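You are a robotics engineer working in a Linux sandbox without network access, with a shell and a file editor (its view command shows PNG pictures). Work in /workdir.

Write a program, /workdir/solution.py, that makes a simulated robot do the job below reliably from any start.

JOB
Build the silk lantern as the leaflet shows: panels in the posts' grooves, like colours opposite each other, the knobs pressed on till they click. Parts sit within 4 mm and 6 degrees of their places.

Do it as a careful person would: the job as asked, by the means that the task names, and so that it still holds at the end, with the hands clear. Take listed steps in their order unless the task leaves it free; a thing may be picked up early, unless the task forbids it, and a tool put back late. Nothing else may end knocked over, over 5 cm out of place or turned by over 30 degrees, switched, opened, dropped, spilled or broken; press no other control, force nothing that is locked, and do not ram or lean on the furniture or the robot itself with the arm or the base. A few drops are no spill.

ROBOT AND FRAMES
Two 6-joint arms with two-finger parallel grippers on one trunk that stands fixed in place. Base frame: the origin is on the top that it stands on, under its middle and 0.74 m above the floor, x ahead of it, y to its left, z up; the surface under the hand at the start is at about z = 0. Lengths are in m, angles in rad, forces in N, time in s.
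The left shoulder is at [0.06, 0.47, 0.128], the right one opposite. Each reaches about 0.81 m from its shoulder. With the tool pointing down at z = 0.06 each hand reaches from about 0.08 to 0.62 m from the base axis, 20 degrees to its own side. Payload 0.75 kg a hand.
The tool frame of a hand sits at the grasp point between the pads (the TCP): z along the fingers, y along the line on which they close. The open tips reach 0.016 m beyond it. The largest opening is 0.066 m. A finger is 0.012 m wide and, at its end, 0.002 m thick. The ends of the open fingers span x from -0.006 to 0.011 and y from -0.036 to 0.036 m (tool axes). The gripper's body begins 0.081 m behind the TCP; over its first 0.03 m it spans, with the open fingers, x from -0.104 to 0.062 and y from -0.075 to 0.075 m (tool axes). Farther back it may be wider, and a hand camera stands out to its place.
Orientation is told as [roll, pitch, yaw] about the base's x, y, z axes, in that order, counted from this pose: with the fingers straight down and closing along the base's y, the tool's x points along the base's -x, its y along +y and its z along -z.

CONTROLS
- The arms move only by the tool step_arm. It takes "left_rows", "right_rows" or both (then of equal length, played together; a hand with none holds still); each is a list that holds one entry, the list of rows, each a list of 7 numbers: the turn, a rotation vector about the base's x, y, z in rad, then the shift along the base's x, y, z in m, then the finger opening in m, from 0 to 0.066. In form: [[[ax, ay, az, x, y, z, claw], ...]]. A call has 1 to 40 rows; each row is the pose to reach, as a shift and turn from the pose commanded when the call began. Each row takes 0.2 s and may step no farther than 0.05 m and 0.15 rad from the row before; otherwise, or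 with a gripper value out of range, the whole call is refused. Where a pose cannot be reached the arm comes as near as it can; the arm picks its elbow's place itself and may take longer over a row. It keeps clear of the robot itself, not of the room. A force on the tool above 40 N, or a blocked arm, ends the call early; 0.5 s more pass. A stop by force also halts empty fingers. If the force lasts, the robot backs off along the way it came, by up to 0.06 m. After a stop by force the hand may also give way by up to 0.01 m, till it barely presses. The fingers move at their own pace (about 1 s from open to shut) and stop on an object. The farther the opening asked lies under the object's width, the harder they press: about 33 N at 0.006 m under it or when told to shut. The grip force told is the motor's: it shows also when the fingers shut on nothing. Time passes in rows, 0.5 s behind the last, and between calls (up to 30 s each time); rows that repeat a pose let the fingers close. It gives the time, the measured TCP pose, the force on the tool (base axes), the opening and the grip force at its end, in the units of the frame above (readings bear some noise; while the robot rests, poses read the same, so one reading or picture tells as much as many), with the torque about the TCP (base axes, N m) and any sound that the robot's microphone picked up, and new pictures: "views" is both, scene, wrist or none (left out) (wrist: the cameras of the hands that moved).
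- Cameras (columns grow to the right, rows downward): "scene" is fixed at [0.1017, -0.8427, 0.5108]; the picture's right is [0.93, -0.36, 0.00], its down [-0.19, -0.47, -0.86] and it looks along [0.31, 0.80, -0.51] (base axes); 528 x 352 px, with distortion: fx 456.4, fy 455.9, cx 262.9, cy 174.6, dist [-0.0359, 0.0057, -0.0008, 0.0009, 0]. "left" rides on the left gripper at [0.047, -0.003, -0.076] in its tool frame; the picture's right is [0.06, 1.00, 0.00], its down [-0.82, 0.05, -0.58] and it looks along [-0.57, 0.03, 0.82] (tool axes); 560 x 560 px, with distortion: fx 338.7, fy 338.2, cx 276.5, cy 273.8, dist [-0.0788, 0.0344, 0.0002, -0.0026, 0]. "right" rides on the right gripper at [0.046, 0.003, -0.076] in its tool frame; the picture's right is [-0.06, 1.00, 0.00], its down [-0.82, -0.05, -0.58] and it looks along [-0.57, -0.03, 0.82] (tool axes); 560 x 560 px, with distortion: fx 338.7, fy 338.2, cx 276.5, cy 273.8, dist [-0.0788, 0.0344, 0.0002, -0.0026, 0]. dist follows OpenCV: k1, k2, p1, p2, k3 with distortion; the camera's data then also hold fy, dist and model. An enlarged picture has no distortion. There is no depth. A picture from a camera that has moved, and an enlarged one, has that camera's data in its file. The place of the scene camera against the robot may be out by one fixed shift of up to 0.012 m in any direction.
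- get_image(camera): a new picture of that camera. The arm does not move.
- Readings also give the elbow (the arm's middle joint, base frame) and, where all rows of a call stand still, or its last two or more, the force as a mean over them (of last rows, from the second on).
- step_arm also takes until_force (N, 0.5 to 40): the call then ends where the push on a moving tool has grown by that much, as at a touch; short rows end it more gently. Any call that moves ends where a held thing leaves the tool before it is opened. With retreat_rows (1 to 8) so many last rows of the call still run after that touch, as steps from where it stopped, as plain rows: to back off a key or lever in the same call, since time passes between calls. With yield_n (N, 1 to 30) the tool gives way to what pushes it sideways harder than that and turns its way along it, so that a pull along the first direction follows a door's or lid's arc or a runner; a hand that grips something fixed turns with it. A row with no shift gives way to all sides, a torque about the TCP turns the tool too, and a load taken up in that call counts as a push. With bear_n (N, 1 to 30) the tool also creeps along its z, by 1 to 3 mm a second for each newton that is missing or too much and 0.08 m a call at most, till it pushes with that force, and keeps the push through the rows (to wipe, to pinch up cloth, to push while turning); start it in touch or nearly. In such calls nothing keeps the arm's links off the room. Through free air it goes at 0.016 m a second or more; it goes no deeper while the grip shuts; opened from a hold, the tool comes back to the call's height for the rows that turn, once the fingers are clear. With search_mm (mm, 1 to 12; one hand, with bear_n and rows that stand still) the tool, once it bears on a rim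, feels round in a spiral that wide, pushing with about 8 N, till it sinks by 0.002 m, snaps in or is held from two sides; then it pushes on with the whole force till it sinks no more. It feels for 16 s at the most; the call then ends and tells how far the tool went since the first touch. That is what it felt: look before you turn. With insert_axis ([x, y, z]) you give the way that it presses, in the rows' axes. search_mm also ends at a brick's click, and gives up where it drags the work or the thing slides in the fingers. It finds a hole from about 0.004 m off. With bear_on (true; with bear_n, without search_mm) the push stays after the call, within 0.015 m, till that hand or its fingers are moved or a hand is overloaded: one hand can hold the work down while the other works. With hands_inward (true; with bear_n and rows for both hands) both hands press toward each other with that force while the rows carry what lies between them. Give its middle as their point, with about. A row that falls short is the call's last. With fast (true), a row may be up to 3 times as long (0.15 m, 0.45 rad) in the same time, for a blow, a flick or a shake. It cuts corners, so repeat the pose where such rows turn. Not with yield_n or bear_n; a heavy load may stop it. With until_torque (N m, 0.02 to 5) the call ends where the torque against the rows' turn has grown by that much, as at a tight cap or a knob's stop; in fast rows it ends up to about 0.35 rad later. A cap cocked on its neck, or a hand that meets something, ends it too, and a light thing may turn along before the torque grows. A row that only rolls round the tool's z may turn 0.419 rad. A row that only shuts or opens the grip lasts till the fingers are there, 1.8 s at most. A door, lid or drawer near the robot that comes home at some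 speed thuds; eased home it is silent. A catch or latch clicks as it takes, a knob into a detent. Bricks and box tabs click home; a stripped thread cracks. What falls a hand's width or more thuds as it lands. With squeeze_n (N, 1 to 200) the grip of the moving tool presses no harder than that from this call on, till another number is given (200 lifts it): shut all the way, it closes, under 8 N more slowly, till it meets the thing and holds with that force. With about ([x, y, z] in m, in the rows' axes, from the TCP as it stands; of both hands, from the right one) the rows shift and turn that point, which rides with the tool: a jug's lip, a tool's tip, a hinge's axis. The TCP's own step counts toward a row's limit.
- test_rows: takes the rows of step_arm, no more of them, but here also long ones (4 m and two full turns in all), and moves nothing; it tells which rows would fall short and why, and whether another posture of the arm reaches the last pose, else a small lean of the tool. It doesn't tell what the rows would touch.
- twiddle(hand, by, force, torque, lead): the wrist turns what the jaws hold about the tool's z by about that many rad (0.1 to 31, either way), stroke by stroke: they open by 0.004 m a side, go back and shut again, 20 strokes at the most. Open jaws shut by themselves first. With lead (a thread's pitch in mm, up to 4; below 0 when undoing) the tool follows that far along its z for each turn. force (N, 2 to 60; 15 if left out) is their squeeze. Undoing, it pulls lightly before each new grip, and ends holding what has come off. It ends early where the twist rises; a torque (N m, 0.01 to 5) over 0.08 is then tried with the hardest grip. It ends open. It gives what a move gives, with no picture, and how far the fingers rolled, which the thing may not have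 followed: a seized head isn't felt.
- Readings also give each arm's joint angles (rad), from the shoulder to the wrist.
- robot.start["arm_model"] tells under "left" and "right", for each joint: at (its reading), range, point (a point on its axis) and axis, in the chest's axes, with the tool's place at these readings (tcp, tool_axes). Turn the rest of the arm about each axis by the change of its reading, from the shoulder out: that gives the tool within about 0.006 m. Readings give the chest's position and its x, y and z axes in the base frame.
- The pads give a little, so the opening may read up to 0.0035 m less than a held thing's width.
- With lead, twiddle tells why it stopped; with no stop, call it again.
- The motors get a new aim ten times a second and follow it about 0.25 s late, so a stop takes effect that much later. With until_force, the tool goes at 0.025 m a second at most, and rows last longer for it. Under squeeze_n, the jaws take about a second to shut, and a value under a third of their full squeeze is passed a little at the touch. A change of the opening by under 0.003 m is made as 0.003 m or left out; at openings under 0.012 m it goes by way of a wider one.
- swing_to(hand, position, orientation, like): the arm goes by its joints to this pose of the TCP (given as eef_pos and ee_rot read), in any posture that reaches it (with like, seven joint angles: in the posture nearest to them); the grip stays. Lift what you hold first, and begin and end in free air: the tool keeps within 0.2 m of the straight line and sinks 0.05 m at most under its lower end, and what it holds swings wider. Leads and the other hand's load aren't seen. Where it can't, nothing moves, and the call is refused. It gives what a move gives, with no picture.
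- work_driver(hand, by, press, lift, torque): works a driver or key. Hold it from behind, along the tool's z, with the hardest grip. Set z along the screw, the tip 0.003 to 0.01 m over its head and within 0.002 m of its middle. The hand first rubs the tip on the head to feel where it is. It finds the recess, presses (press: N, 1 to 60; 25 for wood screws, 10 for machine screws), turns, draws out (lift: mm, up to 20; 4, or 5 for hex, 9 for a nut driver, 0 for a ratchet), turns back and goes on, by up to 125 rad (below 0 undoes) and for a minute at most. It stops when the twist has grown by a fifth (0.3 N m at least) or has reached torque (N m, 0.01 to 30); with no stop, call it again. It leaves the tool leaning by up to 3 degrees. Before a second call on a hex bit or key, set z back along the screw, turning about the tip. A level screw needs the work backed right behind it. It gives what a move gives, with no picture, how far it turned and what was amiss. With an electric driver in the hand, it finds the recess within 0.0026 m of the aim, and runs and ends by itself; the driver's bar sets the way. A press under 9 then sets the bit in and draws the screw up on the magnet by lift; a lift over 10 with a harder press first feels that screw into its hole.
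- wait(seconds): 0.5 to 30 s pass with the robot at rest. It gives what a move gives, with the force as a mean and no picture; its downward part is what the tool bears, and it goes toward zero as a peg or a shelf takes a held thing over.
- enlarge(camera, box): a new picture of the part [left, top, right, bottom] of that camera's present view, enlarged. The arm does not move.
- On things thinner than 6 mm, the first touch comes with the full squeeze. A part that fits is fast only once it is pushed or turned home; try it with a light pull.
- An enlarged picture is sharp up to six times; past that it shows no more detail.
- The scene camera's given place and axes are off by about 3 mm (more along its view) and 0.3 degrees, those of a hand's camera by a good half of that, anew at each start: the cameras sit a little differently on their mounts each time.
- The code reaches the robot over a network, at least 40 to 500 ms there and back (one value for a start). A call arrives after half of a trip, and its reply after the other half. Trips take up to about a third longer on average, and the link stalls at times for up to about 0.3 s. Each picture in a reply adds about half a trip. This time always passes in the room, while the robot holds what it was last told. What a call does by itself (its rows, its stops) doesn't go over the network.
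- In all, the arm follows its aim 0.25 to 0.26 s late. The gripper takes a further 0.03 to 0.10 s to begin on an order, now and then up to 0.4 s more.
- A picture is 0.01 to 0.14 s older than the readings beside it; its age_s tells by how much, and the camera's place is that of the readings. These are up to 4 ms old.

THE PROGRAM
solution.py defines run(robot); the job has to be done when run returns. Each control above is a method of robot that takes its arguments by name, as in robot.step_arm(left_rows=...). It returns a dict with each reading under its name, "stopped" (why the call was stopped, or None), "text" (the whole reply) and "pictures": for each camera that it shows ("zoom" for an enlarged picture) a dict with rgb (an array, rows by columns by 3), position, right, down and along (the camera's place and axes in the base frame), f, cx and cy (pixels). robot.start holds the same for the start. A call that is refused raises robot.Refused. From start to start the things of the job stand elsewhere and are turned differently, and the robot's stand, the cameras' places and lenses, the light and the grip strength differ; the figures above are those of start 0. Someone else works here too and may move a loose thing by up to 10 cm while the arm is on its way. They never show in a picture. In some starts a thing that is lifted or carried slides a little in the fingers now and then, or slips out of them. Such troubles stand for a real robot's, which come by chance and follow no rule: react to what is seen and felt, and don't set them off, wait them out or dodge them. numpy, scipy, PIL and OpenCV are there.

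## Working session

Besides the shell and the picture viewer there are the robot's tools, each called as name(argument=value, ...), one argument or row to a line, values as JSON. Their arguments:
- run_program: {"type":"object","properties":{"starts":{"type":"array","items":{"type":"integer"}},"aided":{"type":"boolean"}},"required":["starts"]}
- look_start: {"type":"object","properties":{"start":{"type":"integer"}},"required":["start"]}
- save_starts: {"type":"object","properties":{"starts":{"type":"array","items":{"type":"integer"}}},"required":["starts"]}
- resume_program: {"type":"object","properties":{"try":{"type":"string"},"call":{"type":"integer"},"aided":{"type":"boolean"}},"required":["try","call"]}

Start 0 reads:
clock: 0.0
left_eef_pos: [0.3954, 0.4708, 0.2034]
left_ee_rot: [-0.002, 0.014, -0.002]
left_ft_force: [-0.5, -0.9, -0.7]
left_moment: [0.04, -0.01, -0.01]
left_opening: 0.0659
left_grip_force: 0.0
left_joint angles: [-0.003, -0.066, 0.0, 1.731, 0.002, 1.491, -0.005]
left_elbow: [0.099, 0.4701, 0.4308]
right_eef_pos: [0.3125, -0.2783, 0.3308]
right_ee_rot: [-0.009, 0.01, 0.002]
right_ft_force: [-0.1, 0.2, 0.4]
right_moment: [0.04, -0.02, 0.01]
right_opening: 0.0659
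right_grip_force: 0.0
right_joint angles: [0.649, -0.077, 0.0, 1.311, 0.0, 1.92, 0.648]
right_elbow: [0.0889, -0.448, 0.4321]
chest position: [0.0, -0.0001, 0.1281]
chest axes: [[1.0, 0.0, 0.0], [0.0, 1.0, 0.0], [0.0, 0.0, 1.0]]
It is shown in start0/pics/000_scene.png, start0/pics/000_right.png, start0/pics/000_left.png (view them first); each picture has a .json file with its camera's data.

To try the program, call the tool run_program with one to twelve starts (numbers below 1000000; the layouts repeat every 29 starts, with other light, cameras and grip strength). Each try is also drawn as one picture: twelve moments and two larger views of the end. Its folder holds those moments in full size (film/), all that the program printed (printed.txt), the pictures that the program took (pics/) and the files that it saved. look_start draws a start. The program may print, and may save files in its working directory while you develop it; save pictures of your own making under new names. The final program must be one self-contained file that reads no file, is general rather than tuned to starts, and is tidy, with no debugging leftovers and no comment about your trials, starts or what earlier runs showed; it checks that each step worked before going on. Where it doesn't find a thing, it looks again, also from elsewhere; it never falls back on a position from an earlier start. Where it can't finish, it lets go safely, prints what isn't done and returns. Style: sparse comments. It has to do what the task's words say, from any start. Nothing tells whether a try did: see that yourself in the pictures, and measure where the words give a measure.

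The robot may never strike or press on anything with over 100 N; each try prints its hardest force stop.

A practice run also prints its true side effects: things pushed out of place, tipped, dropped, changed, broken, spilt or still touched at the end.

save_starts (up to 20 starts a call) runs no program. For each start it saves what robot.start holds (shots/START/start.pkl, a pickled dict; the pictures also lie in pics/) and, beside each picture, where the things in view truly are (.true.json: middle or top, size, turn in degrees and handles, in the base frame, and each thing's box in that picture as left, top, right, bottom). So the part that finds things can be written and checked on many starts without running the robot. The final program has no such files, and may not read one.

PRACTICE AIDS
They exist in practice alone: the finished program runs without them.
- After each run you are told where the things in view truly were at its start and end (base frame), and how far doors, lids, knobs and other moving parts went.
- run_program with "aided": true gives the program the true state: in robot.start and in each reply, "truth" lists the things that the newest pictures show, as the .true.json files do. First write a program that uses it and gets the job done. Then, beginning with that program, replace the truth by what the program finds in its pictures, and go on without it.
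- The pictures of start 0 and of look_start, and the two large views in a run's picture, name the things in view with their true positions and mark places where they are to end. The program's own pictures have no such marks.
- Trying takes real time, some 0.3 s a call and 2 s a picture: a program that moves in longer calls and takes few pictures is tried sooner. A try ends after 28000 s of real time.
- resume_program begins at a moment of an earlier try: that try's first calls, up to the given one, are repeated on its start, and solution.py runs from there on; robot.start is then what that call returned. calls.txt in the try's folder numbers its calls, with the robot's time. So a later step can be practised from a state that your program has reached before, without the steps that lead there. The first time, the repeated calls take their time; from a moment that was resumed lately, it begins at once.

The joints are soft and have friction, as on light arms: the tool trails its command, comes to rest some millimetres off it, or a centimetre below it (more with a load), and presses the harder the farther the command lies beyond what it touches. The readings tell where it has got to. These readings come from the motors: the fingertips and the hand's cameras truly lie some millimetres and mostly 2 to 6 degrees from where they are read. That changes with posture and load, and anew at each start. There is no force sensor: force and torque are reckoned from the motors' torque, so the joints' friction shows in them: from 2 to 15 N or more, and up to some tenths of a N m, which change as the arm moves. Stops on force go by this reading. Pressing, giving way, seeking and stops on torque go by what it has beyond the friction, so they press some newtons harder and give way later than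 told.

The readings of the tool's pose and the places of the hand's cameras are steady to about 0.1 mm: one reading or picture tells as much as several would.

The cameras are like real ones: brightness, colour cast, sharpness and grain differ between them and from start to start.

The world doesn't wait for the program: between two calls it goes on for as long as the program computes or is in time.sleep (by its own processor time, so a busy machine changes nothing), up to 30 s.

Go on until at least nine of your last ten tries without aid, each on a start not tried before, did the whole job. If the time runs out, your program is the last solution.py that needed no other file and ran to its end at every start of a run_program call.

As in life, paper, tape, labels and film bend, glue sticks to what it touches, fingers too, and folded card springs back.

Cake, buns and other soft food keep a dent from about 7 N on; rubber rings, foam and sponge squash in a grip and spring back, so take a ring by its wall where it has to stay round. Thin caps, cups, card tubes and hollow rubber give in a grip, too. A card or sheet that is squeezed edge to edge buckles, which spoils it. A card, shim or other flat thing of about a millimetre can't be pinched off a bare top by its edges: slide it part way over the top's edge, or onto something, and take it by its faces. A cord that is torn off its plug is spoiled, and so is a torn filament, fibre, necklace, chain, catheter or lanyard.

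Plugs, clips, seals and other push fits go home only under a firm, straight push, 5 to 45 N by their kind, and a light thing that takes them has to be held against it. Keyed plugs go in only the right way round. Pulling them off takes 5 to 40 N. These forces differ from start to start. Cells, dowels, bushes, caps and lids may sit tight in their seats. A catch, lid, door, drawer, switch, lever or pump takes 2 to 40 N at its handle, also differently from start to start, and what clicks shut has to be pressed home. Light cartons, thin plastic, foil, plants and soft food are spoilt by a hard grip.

```bash
cd /workdir; ls -laR . | head -50; cat start0/pics/*.json; nproc; free -g; python3 -V
```

```text
.:
total 16
drwxr-xr-x  4 agent agent 4096 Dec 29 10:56 .
drwxr-xr-x 22 root  root  4096 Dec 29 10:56 ..
drwxr-xr-x  2 agent agent 4096 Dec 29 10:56 pics
drwxr-xr-x  3 agent agent 4096 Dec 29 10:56 start0

./pics:
total 8
drwxr-xr-x 2 agent agent 4096 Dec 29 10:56 .
drwxr-xr-x 4 agent agent 4096 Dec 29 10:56 ..

./start0:
total 12
drwxr-xr-x 3 agent agent 4096 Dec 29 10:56 .
drwxr-xr-x 4 agent agent 4096 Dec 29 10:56 ..
drwxr-xr-x 2 agent agent 4096 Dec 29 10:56 pics

./start0/pics:
total 1176
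drwxr-xr-x 2 agent agent   4096 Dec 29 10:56 .
drwxr-xr-x 3 agent agent   4096 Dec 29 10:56 ..
-rw-r--r-- 1 agent agent    277 Jan  1  1970 000_left.json
-rw-r--r-- 1 agent agent 391405 Jan  1  1970 000_left.png
-rw-r--r-- 1 agent agent    280 Jan  1  1970 000_right.json
-rw-r--r-- 1 agent agent 459021 Jan  1  1970 000_right.png
-rw-r--r-- 1 agent agent    278 Jan  1  1970 000_scene.json
-rw-r--r-- 1 agent agent 326508 Jan  1  1970 000_scene.png
{"position": [0.3486, 0.4678, 0.2809], "right": [-0.0584, 0.9983, 0.0006], "down": [0.8245, 0.0479, 0.5639], "along": [0.5628, 0.0334, -0.8259], "f": 338.7, "cx": 276.5, "cy": 273.8, "fy": 338.2, "dist": [-0.0788, 0.0344, 0.0002, -0.0026, 0], "model": "radial", "age_s": 0.119}{"position": [0.2675, -0.2742, 0.4065], "right": [0.0579, 0.9983, -0.0084], "down": [0.8229, -0.0429, 0.5665], "along": [0.5651, -0.0396, -0.8241], "f": 338.7, "cx": 276.5, "cy": 273.8, "fy": 338.2, "dist": [-0.0788, 0.0344, 0.0002, -0.0026, 0], "model": "radial", "age_s": 0.114}{"position": [0.1017, -0.8427, 0.5108], "right": [0.9317, -0.3632, 0.0], "down": [-0.1851, -0.4749, -0.8604], "along": [0.3125, 0.8016, -0.5096], "f": 456.4, "cx": 262.9, "cy": 174.6, "fy": 455.9, "dist": [-0.0359, 0.0057, -0.0008, 0.0009, 0], "model": "radial", "age_s": 0.123}2
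               total        used        free      shared  buff/cache   available
Mem:               3           0           3           0           0           3
Swap:              0           0           0
Python 3.13.15
```

View /workdir/start0/pics/000_scene.png

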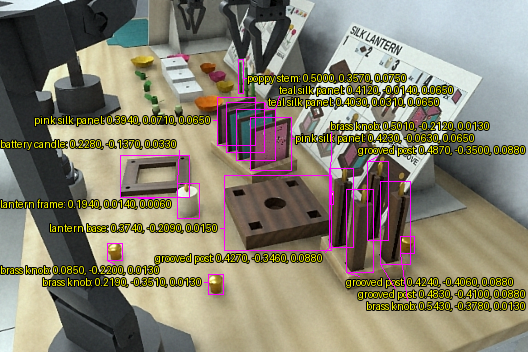

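View /workdir/start0/pics/000_right.png

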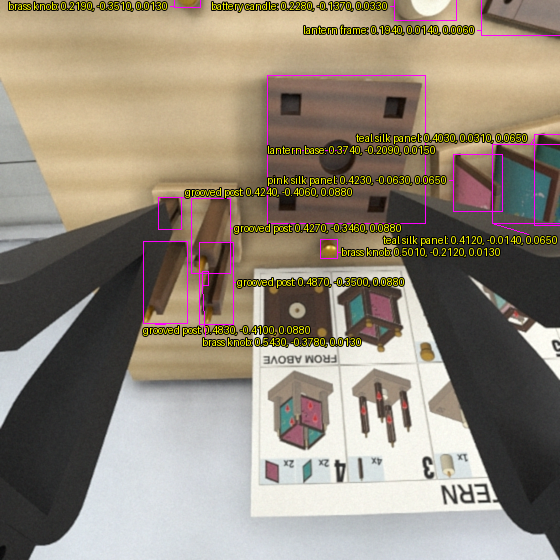

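View /workdir/start0/pics/000_left.png

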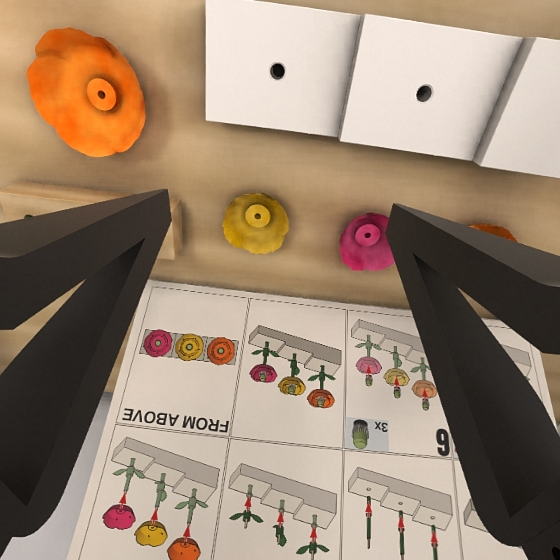

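save_starts(
  starts=[0,1,2,3,4,5,6,7,8,9,10,11,12,13,14,15,16,17,18,19],
)

```text
shots/0: start.pkl, pics/000_scene.true.json, pics/000_right.true.json, pics/000_left.true.json
shots/1: start.pkl, pics/000_scene.true.json, pics/000_right.true.json, pics/000_left.true.json
shots/2: start.pkl, pics/000_scene.true.json, pics/000_right.true.json, pics/000_left.true.json
shots/3: start.pkl, pics/000_scene.true.json, pics/000_right.true.json, pics/000_left.true.json
shots/4: start.pkl, pics/000_scene.true.json, pics/000_right.true.json, pics/000_left.true.json
shots/5: start.pkl, pics/000_scene.true.json, pics/000_right.true.json, pics/000_left.true.json
shots/6: start.pkl, pics/000_scene.true.json, pics/000_right.true.json, pics/000_left.true.json
shots/7: start.pkl, pics/000_scene.true.json, pics/000_right.true.json, pics/000_left.true.json
shots/8: start.pkl, pics/000_scene.true.json, pics/000_right.true.json, pics/000_left.true.json
shots/9: start.pkl, pics/000_scene.true.json, pics/000_right.true.json, pics/000_left.true.json
shots/10: start.pkl, pics/000_scene.true.json, pics/000_right.true.json, pics/000_left.true.json
shots/11: start.pkl, pics/000_scene.true.json, pics/000_right.true.json, pics/000_left.true.json
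shots/12: start.pkl, pics/000_scene.true.json, pics/000_right.true.json, pics/000_left.true.json
shots/13: start.pkl, pics/000_scene.true.json, pics/000_right.true.json, pics/000_left.true.json
shots/14: start.pkl, pics/000_scene.true.json, pics/000_right.true.json, pics/000_left.true.json
shots/15: start.pkl, pics/000_scene.true.json, pics/000_right.true.json, pics/000_left.true.json
shots/16: start.pkl, pics/000_scene.true.json, pics/000_right.true.json, pics/000_left.true.json
shots/17: start.pkl, pics/000_scene.true.json, pics/000_right.true.json, pics/000_left.true.json
shots/18: start.pkl, pics/000_scene.true.json, pics/000_right.true.json, pics/000_left.true.json
shots/19: start.pkl, pics/000_scene.true.json, pics/000_right.true.json, pics/000_left.true.json
```

```bash
cd /workdir; ls shots shots/0 shots/0/* pics | head -80; pip list 2>/dev/null
```

```text
shots/0/start.pkl

pics:

shots:
0
1
10
11
12
13
14
15
16
17
18
19
2
3
4
5
6
7
8
9

shots/0:
pics
start.pkl

shots/0/pics:
000_left.json
000_left.png
000_left.true.json
000_right.json
000_right.png
000_right.true.json
000_scene.json
000_scene.png
000_scene.true.json
```

save_starts(
  starts=[20,21,22,23,24,25,26,27,28],
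)

```text
shots/20: start.pkl, pics/000_scene.true.json, pics/000_right.true.json, pics/000_left.true.json
shots/21: start.pkl, pics/000_scene.true.json, pics/000_right.true.json, pics/000_left.true.json
shots/22: start.pkl, pics/000_scene.true.json, pics/000_right.true.json, pics/000_left.true.json
shots/23: start.pkl, pics/000_scene.true.json, pics/000_right.true.json, pics/000_left.true.json
shots/24: start.pkl, pics/000_scene.true.json, pics/000_right.true.json, pics/000_left.true.json
shots/25: start.pkl, pics/000_scene.true.json, pics/000_right.true.json, pics/000_left.true.json
shots/26: start.pkl, pics/000_scene.true.json, pics/000_right.true.json, pics/000_left.true.json
shots/27: start.pkl, pics/000_scene.true.json, pics/000_right.true.json, pics/000_left.true.json
shots/28: start.pkl, pics/000_scene.true.json, pics/000_right.true.json, pics/000_left.true.json
```

```bash
cd /workdir; cat shots/0/pics/000_scene.true.json; echo; cat shots/0/pics/000_right.true.json | head -c 1000; python3 -c "
import pickle
d=pickle.load(open('shots/0/start.pkl','rb'))
for k,v in d.items():
    if k!='pictures': print(k,':',v)
print({k:list(v.keys()) for k,v in d['pictures'].items()})
import cv2,scipy,numpy,PIL
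print(cv2.__version__,scipy.__version__,numpy.__version__)
import matplotlib
"
```

```text
{"time_s": 0.0, "things": [{"name": "lantern base", "centre": [0.374, -0.209, 0.015], "size": [0.156, 0.156, 0.03], "yaw": 87.0, "tilt": 0, "foot_top_z": [0.0, 0.03], "box": [224, 175, 331, 250]}, {"name": "battery candle", "centre": [0.228, -0.137, 0.033], "size": [0.038, 0.038, 0.065], "yaw": 66.0, "tilt": 0, "foot_top_z": [0.0, 0.065], "box": [177, 183, 199, 218]}, {"name": "grooved post", "centre": [0.427, -0.346, 0.088], "size": [0.02, 0.02, 0.159], "yaw": -93.0, "tilt": 0, "foot_top_z": [0.008, 0.167], "box": [329, 168, 353, 247]}, {"name": "grooved post", "centre": [0.424, -0.406, 0.088], "size": [0.02, 0.02, 0.159], "yaw": -3.0, "tilt": 0, "foot_top_z": [0.008, 0.167], "box": [346, 189, 373, 272]}, {"name": "grooved post", "centre": [0.483, -0.41, 0.088], "size": [0.02, 0.02, 0.159], "yaw": -93.0, "tilt": 0, "foot_top_z": [0.008, 0.167], "box": [380, 181, 410, 264]}, {"name": "grooved post", "centre": [0.487, -0.35, 0.088], "size": [0.02, 0.02, 0.159], "yaw": 177.0, "tilt": 0, "foot_top_z": [0.008, 0.167], "box": [367, 161, 388, 240]}, {"name": "pink silk panel", "centre": [0.394, 0.071, 0.065], "size": [0.096, 0.005, 0.114], "yaw": 12.0, "tilt": 2, "foot_top_z": [0.008, 0.122], "box": [217, 97, 255, 145]}, {"name": "teal silk panel", "centre": [0.403, 0.031, 0.065], "size": [0.096, 0.005, 0.114], "yaw": 12.0, "tilt": 2, "foot_top_z": [0.008, 0.122], "box": [226, 102, 264, 152]}, {"name": "pink silk panel", "centre": [0.423, -0.063, 0.065], "size": [0.096, 0.005, 0.114], "yaw": 12.0, "tilt": 2, "foot_top_z": [0.008, 0.122], "box": [250, 117, 291, 170]}, {"name": "teal silk panel", "centre": [0.412, -0.014, 0.065], "size": [0.096, 0.005, 0.114], "yaw": 12.0, "tilt": 2, "foot_top_z":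 [0.008, 0.122], "box": [236, 109, 275, 160]}, {"name": "lantern frame", "centre": [0.194, 0.014, 0.006], "size": [0.136, 0.136, 0.012], "yaw": -13.0, "tilt": 0, "foot_top_z": [0.0, 0.012], "box": [120, 155, 189, 197]}, {"name": "brass knob", "centre": [0.219, -0.351, 0.013], "size": [0.022, 0.022, 0.025], "yaw": -90.0, "tilt": 0, "foot_top_z": [0.0, 0.025], "box": [208, 274, 223, 294]}, {"name": "brass knob", "centre": [0.543, -0.378, 0.013], "size": [0.022, 0.022, 0.025], "yaw": 51.0, "tilt": 0, "foot_top_z": [0.0, 0.025], "box": [400, 236, 414, 253]}, {"name": "brass knob", "centre": [0.501, -0.212, 0.013], "size": [0.022, 0.022, 0.025], "yaw": 52.0, "tilt": 0, "foot_top_z": [0.0, 0.025], "box": [330, 191, 333, 204]}, {"name": "brass knob", "centre": [0.085, -0.22, 0.013], "size": [0.022, 0.022, 0.025], "yaw": 33.0, "tilt": 0, "foot_top_z": [0.0, 0.025], "box": [107, 243, 122, 260]}, {"name": "poppy stem", "centre": [0.5, 0.357, 0.075], "size": [0.016, 0.016, 0.137], "yaw": -90.0, "tilt": 0, "foot_top_z": [0.006, 0.143], "box": [238, 59, 243, 93]}]}
{"time_s": 0.0, "things": [{"name": "lantern base", "centre": [0.374, -0.209, 0.015], "size": [0.156, 0.156, 0.03], "yaw": 87.0, "tilt": 0, "foot_top_z": [0.0, 0.03], "box": [267, 75, 425, 223]}, {"name": "battery candle", "centre": [0.228, -0.137, 0.033], "size": [0.038, 0.038, 0.065], "yaw": 66.0, "tilt": 0, "foot_top_z": [0.0, 0.065], "box": [394, -15, 456, 20]}, {"name": "grooved post", "centre": [0.427, -0.346, 0.088], "size": [0.02, 0.02, 0.159], "yaw": -93.0, "tilt": 0, "foot_top_z": [0.008, 0.167], "box": [191, 198, 230, 273]}, {"name": "grooved post", "centre": [0.424, -0.406, 0.088], "size": [0.02, 0.02, 0.159], "yaw": -3.0, "tilt": 0, "foot_top_z": [0.008, 0.167], "box": [158, 197, 181, 229]}, {"name": "grooved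 post", "centre": [0.483, -0.41, 0.088], "size": [0.02, 0.02, 0.159], "yaw": -93.0, "tilt": 0, "foot_top_z": [0.008, 0.167], "box": [143, 241, 187, 323]}, {"name": "grooved post", "centre": [0.487, -0.35, 0.088], "size": [0.02, 0.02, 0.159], "yaw": 177.0, "tilt": 0, "fstopped : None
text : clock: 0.0
left_eef_pos: [0.3954, 0.4708, 0.2034]
left_ee_rot: [-0.002, 0.014, -0.002]
left_ft_force: [-0.5, -0.9, -0.7]
left_moment: [0.04, -0.01, -0.01]
left_opening: 0.0659
left_grip_force: 0.0
left_joint angles: [-0.003, -0.066, 0.0, 1.731, 0.002, 1.491, -0.005]
left_elbow: [0.099, 0.4701, 0.4308]
right_eef_pos: [0.3125, -0.2783, 0.3308]
right_ee_rot: [-0.009, 0.01, 0.002]
right_ft_force: [-0.1, 0.2, 0.4]
right_moment: [0.04, -0.02, 0.01]
right_opening: 0.0659
right_grip_force: 0.0
right_joint angles: [0.649, -0.077, 0.0, 1.311, 0.0, 1.92, 0.648]
right_elbow: [0.0889, -0.448, 0.4321]
chest position: [0.0, -0.0001, 0.1281]
chest axes: [[1.0, 0.0, 0.0], [0.0, 1.0, 0.0], [0.0, 0.0, 1.0]]
clock : 0.0
left_eef_pos : [0.3954, 0.4708, 0.2034]
left_ee_rot : [-0.002, 0.014, -0.002]
left_ft_force : [-0.5, -0.9, -0.7]
left_moment : [0.04, -0.01, -0.01]
left_opening : 0.0659
left_grip_force : 0.0
left_joint angles : [-0.003, -0.066, 0.0, 1.731, 0.002, 1.491, -0.005]
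left_elbow : [0.099, 0.4701, 0.4308]
right_eef_pos : [0.3125, -0.2783, 0.3308]
right_ee_rot : [-0.009, 0.01, 0.002]
right_ft_force : [-0.1, 0.2, 0.4]
right_moment : [0.04, -0.02, 0.01]
right_opening : 0.0659
right_grip_force : 0.0
right_joint angles : [0.649, -0.077, 0.0, 1.311, 0.0, 1.92, 0.648]
right_elbow : [0.0889, -0.448, 0.4321]
chest position : [0.0, -0.0001, 0.1281]
chest axes : [[1.0, 0.0, 0.0], [0.0, 1.0, 0.0], [0.0, 0.0, 1.0]]
arm_model : {'left': {'at': [-0.00297, -0.0665, 0.0, 1.73102, 0.0014, 1.49103, -0.00489], 'range': [[-3.05433, 3.05433], [-1.81514, 1.22173], [0.0, 0.0], [0.03491, 3.10669], [-3.05433, 3.05433], [-1.8326, 2.19911], [-3.05433, 3.05433]], 'point': [[0.06, 0.47, -0.048], [0.06, 0.47, 0.0], [0.06, 0.47, 0.0], [0.0995, 0.4701, 0.3033], [0.2986, 0.4707, 0.2846], [0.3982, 0.471, 0.2753], [0.3967, 0.4708, 0.1705]], 'axis': [[0.0, 0.0, -1.0], [-0.0029, 1.0, 0.0], [0.0, 0.0, 0.0], [-0.0029, 1.0, 0.0], [-0.9956, -0.0029, 0.0936], [-0.0031, 1.0, -0.0015], [0.0139, 0.0015, 0.9999]], 'slides': [False, False, False, False, False, False, False], 'tcp': [0.3955, 0.4707, 0.0755], 'tool_axes': [[-0.9999, 0.001, 0.0131], [0.001, 1.0, -0.0015], [-0.0131, -0.0015, -0.9999]]}, 'right': {'at': [0.64996, -0.07592, 0.0, 1.31127, -0.0007, 1.92056, 0.64699], 'range': [[-3.05433, 3.05433], [-1.81514, 1.22173], [0.0, 0.0], [0.03491, 3.10669], [-3.05433, 3.05433], [-1.8326, 2.19911], [-3.05433, 3.05433]], 'point': [[0.06, -0.47, -0.048], [0.06, -0.47, 0.0], [0.06, -0.47, 0.0], [0.0891, -0.4478, 0.3037], [0.2395, -0.3336, 0.3695], [0.3147, -0.2764, 0.4025], [0.3135, -0.2774, 0.2977]], 'axis': [[0.0, 0.0, 1.0], [-0.6052, 0.7961, 0.0], [0.0, 0.0, 0.0], [-0.6052, 0.7961, 0.0], [0.7517, 0.5714, 0.3292], [-0.605, 0.7962, -0.0006], [-0.011, -0.0092, -0.9999]], 'slides': [False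, False, False, False, False, False, False], 'tcp': [0.3125, -0.2783, 0.2027], 'tool_axes': [[-0.9999, -0.0018, 0.0103], [-0.0019, 1.0, -0.0092], [-0.0102, -0.0092, -0.9999]]}}
{'scene': ['position', 'right', 'down', 'along', 'f', 'cx', 'cy', 'fy', 'dist', 'model', 'age_s', 'rgb'], 'right': ['position', 'right', 'down', 'along', 'f', 'cx', 'cy', 'fy', 'dist', 'model', 'age_s', 'rgb'], 'left': ['position', 'right', 'down', 'along', 'f', 'cx', 'cy', 'fy', 'dist', 'model', 'age_s', 'rgb']}
4.12.0 1.16.1 2.3.5Traceback (most recent call last):
  File "<string>", line 9, in <module>
    import matplotlib
ModuleNotFoundError: No module named 'matplotlib'
```

```bash
cd /workdir; mkdir -p v; python3 -c "
from PIL import Image
for g in range(3):
    im=Image.new('RGB',(528*3,352*4))
    for i in range(12):
        s=g*12+i
        if s>28: break
        im.paste(Image.open(f'shots/{s}/pics/000_scene.png'),((i%3)*528,(i//3)*352))
    im.save(f'v/scenes{g}.png')
"
python3 -c "
import json,pickle
for s in range(29):
    t=json.load(open(f'shots/{s}/pics/000_scene.true.json'))['things']
    for c in ['right','left']:
        for x in json.load(open(f'shots/{s}/pics/000_{c}.true.json'))['things']:
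            if not any(y['centre']==x['centre'] for y in t): t.append(x)
    d=pickle.load(open(f'shots/{s}/start.pkl','rb'))
    print(s,'R',d['right_eef_pos'],'L',d['left_eef_pos'],'cam',d['pictures']['scene']['position'])
    from collections import defaultdict
    D=defaultdict(list)
    for x in t: D[x['name']].append('(%.3f %.3f %.0f)'%(x['centre'][0],x['centre'][1],x['yaw']))
    print('   ',' | '.join(k.split()[-1][:5]+(k[0] if 'panel' in k else '')+' '+''.join(v) for k,v in D.items()))
" | cut -c1-520 | head -24
```

```text
0 R [0.3125, -0.2783, 0.3308] L [0.3954, 0.4708, 0.2034] cam [ 0.1017 -0.8427  0.5108]
    base (0.374 -0.209 87) | candl (0.228 -0.137 66) | post (0.427 -0.346 -93)(0.424 -0.406 -3)(0.483 -0.410 -93)(0.487 -0.350 177) | panelp (0.394 0.071 12)(0.423 -0.063 12) | panelt (0.403 0.031 12)(0.412 -0.014 12) | frame (0.194 0.014 -13) | knob (0.219 -0.351 -90)(0.543 -0.378 51)(0.501 -0.212 52)(0.085 -0.220 33) | stem (0.500 0.357 -90)
1 R [0.3405, -0.3811, 0.2609] L [0.406, 0.58, 0.2108] cam [ 0.0944 -0.9315  0.4049]
    base (0.301 -0.208 -2) | candl (0.157 -0.326 5) | post (0.371 -0.395 -92)(0.369 -0.455 -2)(0.429 -0.457 -92)(0.431 -0.397 178) | panelp (0.491 0.101 -7)(0.475 -0.036 -7) | panelt (0.486 0.059 -7)(0.481 0.014 -7) | frame (0.235 0.023 -75) | knob (0.175 -0.210 87)(0.130 -0.228 12)(0.498 -0.337 56)(0.537 -0.447 -48) | block (0.365 0.550 -90)
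2 R [0.3523, -0.3831, 0.2734] L [0.3508, 0.043, 0.2206] cam [ 0.0264 -0.8458  0.4274]
    base (0.306 -0.209 -83) | candl (0.109 -0.249 -88) | post (0.439 -0.293 -92)(0.437 -0.353 -2)(0.497 -0.356 -92)(0.499 -0.296 178) | panelp (0.439 0.058 -2)(0.434 -0.079 -2) | panelt (0.437 0.017 -2)(0.436 -0.029 -2) | frame (0.173 0.078 -85) | knob (0.207 -0.366 147)(0.461 -0.181 -110)(0.298 -0.361 35)(0.167 -0.192 -144) | holdep (0.436 -0.008 -92)
3 R [0.3444, -0.4009, 0.3214] L [0.3504, 0.041, 0.2179] cam [-0.1024 -0.8694  0.4595]
    base (0.465 -0.208 -91) | candl (0.638 -0.464 -34) | post (0.379 -0.361 -89)(0.381 -0.421 1)(0.441 -0.420 -89)(0.439 -0.360 -179) | panelp (0.453 0.162 5)(0.464 0.025 5) | panelt (0.456 0.121 5)(0.460 0.075 5) | frame (0.200 0.116 -136) | knob (0.401 -0.072 49)(0.275 -0.353 -94)(0.497 -0.350 -42)(0.582 -0.470 -66) | holdep (0.458 0.096 -85)
4 R [0.4115, -0.3562, 0.2204] L [0.3497, 0.0388, 0.2178] cam [-0.2032  0.4897  0.3257]
    base (0.256 -0.160 5) | candl (0.427 -0.473 119) | post (0.431 -0.336 -97)(0.424 -0.395 -7)(0.483 -0.403 -97)(0.491 -0.343 173) | panelp (0.482 0.132 4)(0.492 -0.006 4) | panelt (0.485 0.091 4)(0.488 0.045 4) | frame (0.330 0.080 4) | knob (0.111 -0.159 -144)(0.369 -0.098 74)(0.417 -0.236 -32)(0.280 -0.371 -86) | holde (0.457 -0.369 -97)
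5 R [0.2984, -0.293, 0.3503] L [0.3892, 0.6226, 0.2084] cam [-0.3255  0.7729  0.5688]
    base (0.377 -0.150 -85) | candl (0.261 -0.440 -174) | post (0.414 -0.449 -73)(0.432 -0.507 17)(0.489 -0.489 -73)(0.471 -0.431 -163) | panelp (0.427 0.169 6)(0.442 0.032 6) | panelt (0.432 0.128 6)(0.437 0.082 6) | frame (0.170 0.042 -112) | knob (0.492 -0.090 130)(0.491 -0.277 -89)(0.227 -0.200 3)(0.264 -0.304 112) | block (0.365 0.550 -90)
6 R [0.4165, -0.4193, 0.2695] L [0.3966, 0.4694, 0.2643] cam [-0.314   0.6739  0.5304]
    base (0.273 -0.135 92) | candl (0.284 -0.498 -82) | post (0.388 -0.396 -120)(0.357 -0.448 -30)(0.409 -0.478 -120)(0.439 -0.426 150) | panelp (0.438 0.064 18)(0.481 -0.067 18) | panelt (0.451 0.025 18)(0.465 -0.019 18) | frame (0.258 0.098 76) | knob (0.345 -0.248 -33)(0.297 -0.358 83)(0.552 -0.462 -126)(0.459 -0.338 101) | stem (0.500 0.357 -90)
7 R [0.3286, -0.3842, 0.2429] L [0.396, 0.471, 0.2359] cam [-0.2559  0.7143  0.4805]
    base (0.249 -0.291 82) | candl (0.391 -0.129 103) | post (0.444 -0.380 -91)(0.443 -0.440 -1)(0.503 -0.441 -91)(0.504 -0.381 179) | panelp (0.482 0.071 -5)(0.470 -0.066 -5) | panelt (0.478 0.030 -5)(0.474 -0.016 -5) | frame (0.155 -0.060 -122) | knob (0.203 -0.478 -84)(0.468 -0.243 -51)(0.448 -0.303 -1)(0.403 -0.288 -35) | stem (0.500 0.357 -90)
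8 R [0.285, -0.3711, 0.261] L [0.3962, 0.4707, 0.2556] cam [ 0.0296 -1.2634  0.6741]
    base (0.230 -0.304 -111) | candl (0.355 -0.447 81) | post (0.436 -0.405 -74)(0.452 -0.463 16)(0.510 -0.447 -74)(0.494 -0.389 -164) | panelp (0.434 0.019 -9)(0.412 -0.117 -9) | panelt (0.427 -0.021 -9)(0.420 -0.067 -9) | frame (0.172 -0.032 136) | knob (0.289 -0.475 -85)(0.415 -0.326 -168)(0.313 -0.550 -47)(0.502 -0.224 85) | block (0.365 0.550 -90)
9 R [0.2756, -0.3149, 0.3282] L [0.3953, 0.471, 0.2036] cam [ 0.0603 -0.9196  0.4438]
    base (0.327 -0.226 -101) | candl (0.486 -0.328 179) | post (0.365 -0.381 -97)(0.358 -0.441 -7)(0.417 -0.448 -97)(0.424 -0.388 173) | panelp (0.387 0.126 24)(0.443 0.001 24) | panelt (0.404 0.089 24)(0.423 0.047 24) | frame (0.138 -0.138 -76) | knob (0.194 -0.336 60)(0.358 -0.505 -171)(0.245 -0.424 41)(0.241 -0.372 42) | stem (0.500 0.357 -90)
10 R [0.3009, -0.3541, 0.2962] L [0.2874, 0.0178, 0.2185] cam [-0.1003 -0.8828  0.4475]
    base (0.294 -0.209 -178) | candl (0.396 -0.491 -126) | post (0.342 -0.358 -78)(0.355 -0.416 12)(0.413 -0.404 -78)(0.401 -0.345 -168) | panelp (0.391 0.126 -8)(0.372 -0.010 -8) | panelt (0.385 0.085 -8)(0.379 0.040 -8) | frame (0.193 0.011 -131) | knob (0.419 -0.133 -137)(0.499 -0.204 158)(0.224 -0.511 -10)(0.237 -0.393 -3) | holdep (0.382 0.060 -98)
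11 R [0.2802, -0.3773, 0.2619] L [0.2883, 0.0002, 0.2181] cam [ 0.0527 -1.0163  0.4136]
    base (0.237 -0.251 -80) | candl (0.426 -0.233 103) | post (0.464 -0.351 -93)(0.461 -0.411 -3)(0.521 -0.414 -93)(0.524 -0.354 177) | panelp (0.464 0.030 5)(0.475 -0.108 5) | panelt (0.467 -0.011 5)(0.471 -0.057 5) | frame (0.263 -0.050 -83) | knob (0.519 -0.492 -134)(0.482 -0.284 28)(0.370 -0.097 -91)(0.253 -0.462 -112) | holdep (0.469 -0.037 -85)
```

View /workdir/v/scenes0.png

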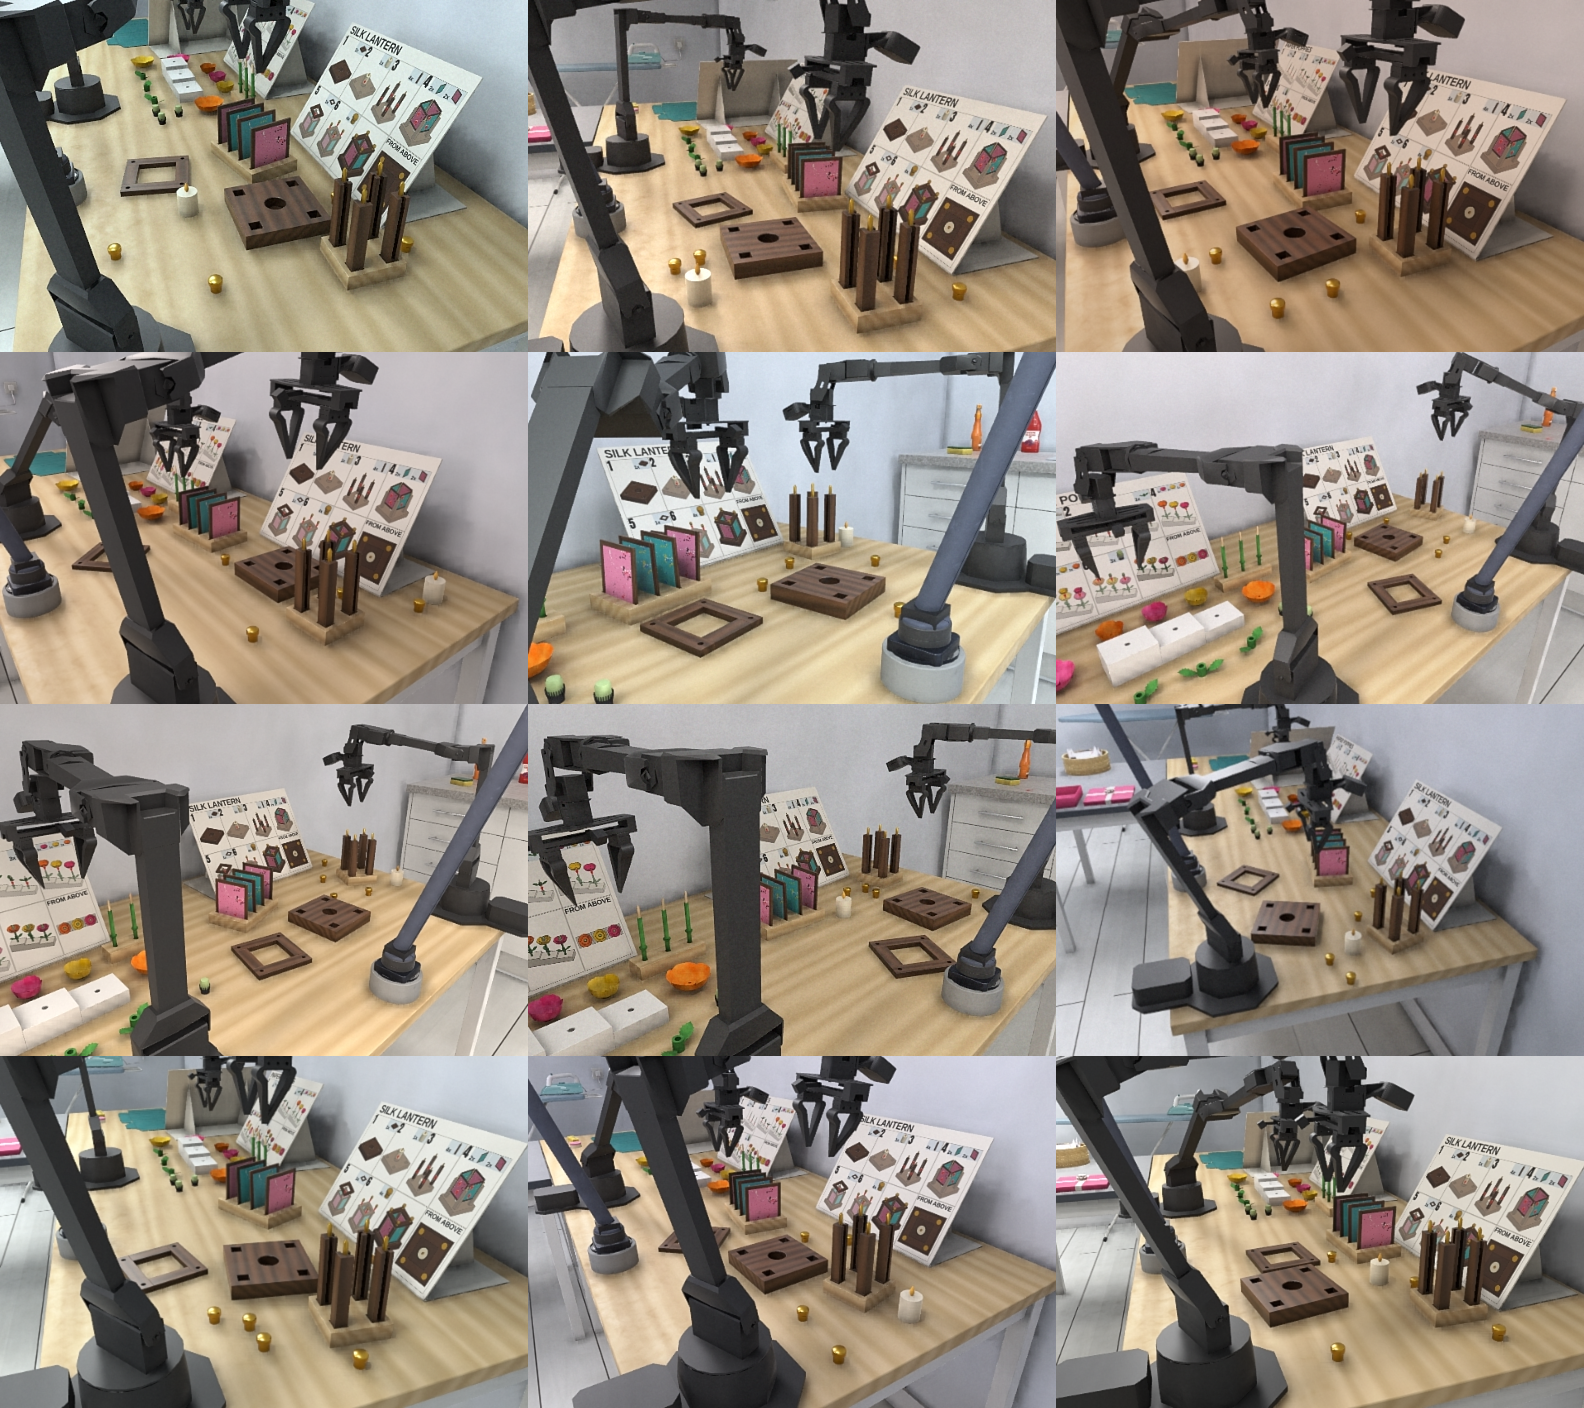

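```bash
cd /workdir; cat > truth.py <<'E'
import json,pickle
def things(s):
    t=json.load(open(f'/workdir/shots/{s}/pics/000_scene.true.json'))['things']
    for c in ['right','left']:
        for x in json.load(open(f'/workdir/shots/{s}/pics/000_{c}.true.json'))['things']:
            if not any(y['centre']==x['centre'] for y in t): t.append(x)
    return t
def start(s): return pickle.load(open(f'/workdir/shots/{s}/start.pkl','rb'))
E
python3 -c "
from truth import *
names={}
for s in range(29):
    t=things(s)
    for x in t: names.setdefault(x['name'],set()).add(str(x['size'])+str(x['foot_top_z']))
    if s<12: continue
    d=start(s)
    print(s,'R',d['right_eef_pos'],'L',d['left_eef_pos'],'cam',d['pictures']['scene']['position'])
    from collections import defaultdict
    D=defaultdict(list)
    for x in t: D[x['name']].append('(%.3f %.3f %.0f)'%(x['centre'][0],x['centre'][1],x['yaw']))
    print('   ',' | '.join(k.split()[-1][:5]+(k[0] if 'panel' in k else '')+' '+''.join(v) for k,v in D.items()))
for k,v in names.items(): print(k,v)
" | cut -c1-520
```

```text
12 R [0.3397, -0.4442, 0.2575] L [0.4094, 0.5666, 0.2065] cam [-0.0767 -0.0122  1.1445]
    base (0.210 -0.138 -73) | candl (0.508 -0.202 -128) | post (0.409 -0.408 -63)(0.437 -0.461 27)(0.490 -0.434 -63)(0.462 -0.381 -153) | panelp (0.491 0.131 -7)(0.475 -0.006 -7) | panelt (0.487 0.090 -7)(0.481 0.044 -7) | frame (0.262 0.128 -13) | knob (0.285 -0.286 -57)(0.255 -0.530 41)(0.154 -0.358 -48)(0.386 -0.035 101) | block (0.365 0.550 -90)
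13 R [0.2821, -0.3093, 0.3334] L [0.3958, 0.469, 0.2035] cam [-0.3325  0.7064  0.3424]
    base (0.324 -0.206 31) | candl (0.494 -0.165 66) | post (0.449 -0.402 -96)(0.442 -0.461 -6)(0.502 -0.468 -96)(0.508 -0.408 174) | panelp (0.475 0.119 1)(0.478 -0.019 1) | panelt (0.476 0.078 1)(0.477 0.032 1) | frame (0.224 0.054 -53) | knob (0.380 -0.498 -152)(0.233 -0.358 70)(0.162 -0.317 -47) | block (0.365 0.550 -90) | stem (0.500 0.357 -90)
14 R [0.2822, -0.3543, 0.2921] L [0.3964, 0.4695, 0.285] cam [-0.3099  0.6133  0.5435]
    base (0.315 -0.220 -80) | candl (0.220 -0.362 -32) | post (0.457 -0.375 -102)(0.445 -0.434 -12)(0.503 -0.446 -102)(0.516 -0.387 168) | panelp (0.471 0.113 -2)(0.467 -0.025 -2) | panelt (0.470 0.071 -2)(0.469 0.025 -2) | frame (0.169 0.012 82) | knob (0.456 -0.256 -125)(0.376 -0.476 -71)(0.195 -0.442 -24)(0.254 -0.467 81) | stem (0.500 0.357 -90)
15 R [0.3152, -0.4634, 0.2818] L [0.3963, 0.471, 0.2773] cam [ 0.0081 -0.8405  0.512 ]
    base (0.250 -0.173 96) | candl (0.413 -0.301 -59) | post (0.307 -0.392 -70)(0.328 -0.448 20)(0.384 -0.427 -70)(0.364 -0.371 -160) | panelp (0.471 0.091 2)(0.476 -0.047 2) | panelt (0.472 0.049 2)(0.474 0.004 2) | frame (0.246 0.037 162) | knob (0.410 -0.234 -146)(0.234 -0.423 -147)(0.131 -0.228 111)(0.441 -0.122 70) | stem (0.500 0.357 -90)
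16 R [0.3112, -0.4116, 0.2425] L [0.2881, 0.0049, 0.218] cam [0.0746 0.6685 0.3303]
    base (0.183 -0.209 -78) | candl (0.400 -0.289 144) | post (0.405 -0.412 -85)(0.410 -0.471 5)(0.470 -0.466 -85)(0.464 -0.406 -175) | panelp (0.431 0.139 -13)(0.400 0.005 -13) | panelt (0.422 0.099 -13)(0.411 0.054 -13) | frame (0.250 0.066 -179) | knob (0.522 -0.421 -12)(0.507 -0.273 -153)(0.344 -0.114 158)(0.307 -0.470 106) | holdep (0.416 0.075 -103)
17 R [0.3004, -0.367, 0.3243] L [0.4004, 0.5944, 0.2082] cam [-0.3237  0.6956  0.5958]
    base (0.404 -0.162 -9) | candl (0.225 -0.303 -38) | post (0.424 -0.443 -78)(0.437 -0.501 12)(0.496 -0.489 -78)(0.483 -0.430 -168) | panelp (0.481 0.110 -18)(0.438 -0.021 -18) | panelt (0.468 0.071 -18)(0.454 0.027 -18) | frame (0.188 0.045 108) | knob (0.242 -0.190 64)(0.333 -0.384 -33)(0.271 -0.411 -150)(0.285 -0.206 175) | block (0.365 0.550 -90)
18 R [0.3331, -0.2525, 0.2695] L [0.3453, 0.0703, 0.2436] cam [-0.2522  0.5558  0.3709]
    base (0.144 -0.180 11) | candl (0.350 -0.100 -28) | post (0.364 -0.321 -106)(0.348 -0.379 -16)(0.405 -0.395 -106)(0.422 -0.337 164) | panelp (0.466 0.146 -6)(0.452 0.009 -6) | panelt (0.462 0.105 -6)(0.457 0.059 -6) | frame (0.274 0.077 56) | knob (0.420 -0.239 -85)(0.408 -0.058 92)(0.409 -0.184 9)(0.293 -0.402 177) | holdep (0.459 0.080 -96)
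19 R [0.3214, -0.3918, 0.2515] L [0.3962, 0.4695, 0.2452] cam [-0.3274  0.6405  0.4636]
    base (0.303 -0.207 19) | candl (0.275 -0.380 -91) | post (0.465 -0.346 -87)(0.468 -0.406 3)(0.528 -0.403 -87)(0.525 -0.343 -177) | panelp (0.484 0.073 -2)(0.479 -0.065 -2) | panelt (0.482 0.031 -2)(0.481 -0.015 -2) | frame (0.199 0.051 136) | knob (0.403 -0.436 -76)(0.340 -0.408 -132)(0.343 -0.356 112) | stem (0.500 0.357 -90) | block (0.365 0.550 -90)
20 R [0.3236, -0.371, 0.3387] L [0.3949, 0.4699, 0.203] cam [0.0944 0.006  1.1367]
    base (0.247 -0.167 -86) | candl (0.086 -0.268 -127) | post (0.412 -0.439 -101)(0.401 -0.498 -11)(0.460 -0.509 -101)(0.471 -0.450 169) | panelp (0.425 0.122 -1)(0.423 -0.016 -1) | panelt (0.425 0.080 -1)(0.424 0.034 -1) | frame (0.247 0.030 104) | knob (0.318 -0.330 -72)(0.379 -0.130 -48)(0.220 -0.501 8)(0.296 -0.375 -118) | stem (0.500 0.357 -90)
21 R [0.3397, -0.4129, 0.325] L [0.395, 0.4699, 0.2031] cam [-0.3909  0.7271  0.3768]
    base (0.211 -0.227 90) | candl (0.518 -0.509 90) | post (0.413 -0.372 -90)(0.413 -0.432 0)(0.473 -0.432 -90)(0.473 -0.372 180) | panelp (0.486 0.138 -24)(0.429 0.012 -24) | panelt (0.469 0.100 -24)(0.450 0.058 -24) | frame (0.145 -0.031 -161) | knob (0.324 -0.268 154)(0.444 -0.222 136)(0.499 -0.205 103)(0.241 -0.358 96) | stem (0.500 0.357 -90)
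22 R [0.3297, -0.3867, 0.2555] L [0.3994, 0.5984, 0.2105] cam [ 0.1085 -0.951   0.4223]
    base (0.179 -0.192 -179) | candl (0.482 -0.260 -18) | post (0.319 -0.408 -80)(0.330 -0.467 10)(0.389 -0.457 -80)(0.378 -0.398 -170) | panelp (0.452 0.118 10)(0.477 -0.018 10) | panelt (0.460 0.077 10)(0.468 0.032 10) | frame (0.295 0.025 100) | knob (0.247 -0.348 -127)(0.445 -0.140 -143)(0.475 -0.459 124)(0.313 -0.238 -114) | block (0.365 0.550 -90)
23 R [0.3697, -0.2771, 0.2202] L [0.3497, 0.0446, 0.2182] cam [0.1942 0.6278 0.3892]
    base (0.394 -0.187 -57) | candl (0.347 -0.350 82) | post (0.452 -0.359 -127)(0.416 -0.407 -37)(0.464 -0.443 -127)(0.500 -0.395 143) | panelp (0.471 0.155 -2)(0.466 0.017 -2) | panelt (0.470 0.113 -2)(0.468 0.067 -2) | frame (0.170 -0.049 -26) | knob (0.232 -0.248 -66)(0.173 -0.246 -79)(0.426 -0.513 46)(0.221 -0.512 -108) | holdep (0.469 0.088 -92)
24 R [0.3676, -0.3172, 0.2559] L [0.3514, 0.0305, 0.2138] cam [-0.2265  0.488   0.4494]
    base (0.374 -0.195 95) | candl (0.175 -0.190 134) | post (0.345 -0.407 -84)(0.352 -0.467 6)(0.411 -0.461 -84)(0.405 -0.401 -174) | panelp (0.434 0.138 -13)(0.403 0.003 -13) | panelt (0.424 0.097 -13)(0.414 0.053 -13) | frame (0.191 0.094 34) | knob (0.121 -0.128 118)(0.248 -0.221 84)(0.219 -0.065 10)(0.484 -0.287 92) | holdep (0.419 0.073 -103)
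25 R [0.3274, -0.3406, 0.249] L [0.4101, 0.5638, 0.2084] cam [-0.3309 -1.176   0.6266]
    base (0.178 -0.215 -88) | candl (0.385 -0.240 -159) | post (0.303 -0.308 -87)(0.307 -0.368 3)(0.366 -0.364 -87)(0.363 -0.305 -177) | panelp (0.489 0.140 0)(0.490 0.002 0) | panelt (0.489 0.099 0)(0.490 0.053 0) | frame (0.258 0.036 -17) | knob (0.302 -0.418 -12)(0.450 -0.512 -33)(0.326 -0.092 32)(0.549 -0.422 142) | block (0.365 0.550 -90)
26 R [0.3644, -0.4598, 0.2833] L [0.3967, 0.4694, 0.2777] cam [-0.2627  0.7215  0.3908]
    base (0.304 -0.181 -82) | candl (0.371 -0.484 50) | post (0.405 -0.321 -92)(0.403 -0.381 -2)(0.463 -0.383 -92)(0.465 -0.323 178) | panelp (0.407 0.100 -5)(0.396 -0.038 -5) | panelt (0.404 0.059 -5)(0.400 0.013 -5) | frame (0.191 0.074 -59) | knob (0.330 -0.311 146)(0.236 -0.358 -7)(0.493 -0.175 54) | stem (0.500 0.357 -90) | block (0.365 0.550 -90)
27 R [0.3043, -0.3923, 0.2694] L [0.3965, 0.4707, 0.2648] cam [-0.0121  0.2235  1.1241]
    base (0.257 -0.178 64) | candl (0.449 -0.237 -3) | post (0.451 -0.366 -107)(0.433 -0.423 -17)(0.491 -0.441 -107)(0.509 -0.384 163) | panelp (0.429 0.161 -2)(0.424 0.023 -2) | panelt (0.427 0.120 -2)(0.425 0.074 -2) | frame (0.144 0.018 95) | knob (0.181 -0.371 49)(0.126 -0.346 -104)(0.655 -0.437 -174)(0.246 -0.345 -125) | stem (0.500 0.357 -90)
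28 R [0.2674, -0.3223, 0.3325] L [0.3954, 0.4696, 0.2033] cam [-0.0148  0.8612  0.4711]
    base (0.415 -0.232 -171) | candl (0.593 -0.509 42) | post (0.432 -0.403 -93)(0.430 -0.463 -3)(0.489 -0.466 -93)(0.492 -0.406 177) | panelp (0.492 0.131 -36)(0.410 0.020 -36) | panelt (0.467 0.097 -36)(0.440 0.060 -36) | frame (0.206 -0.111 70) | knob (0.332 -0.436 -16)(0.299 -0.292 -94)(0.212 -0.472 -8)(0.333 -0.392 144) | stem (0.500 0.357 -90)
lantern base {'[0.156, 0.156, 0.03][0.0, 0.03]'}
battery candle {'[0.038, 0.038, 0.065][0.0, 0.065]'}
grooved post {'[0.02, 0.02, 0.159][0.008, 0.167]'}
pink silk panel {'[0.096, 0.005, 0.114][0.008, 0.122]'}
teal silk panel {'[0.096, 0.005, 0.114][0.008, 0.122]'}
lantern frame {'[0.136, 0.136, 0.012][0.0, 0.012]'}
brass knob {'[0.022, 0.022, 0.025][0.0, 0.025]'}
poppy stem {'[0.016, 0.016, 0.137][0.006, 0.143]'}
stepped block {'[0.282, 0.072, 0.054][0.0, 0.054]'}
panel holder {'[0.18, 0.116, 0.028][0.0, 0.028]'}
post holder {'[0.1, 0.1, 0.028][0.0, 0.028]'}
```

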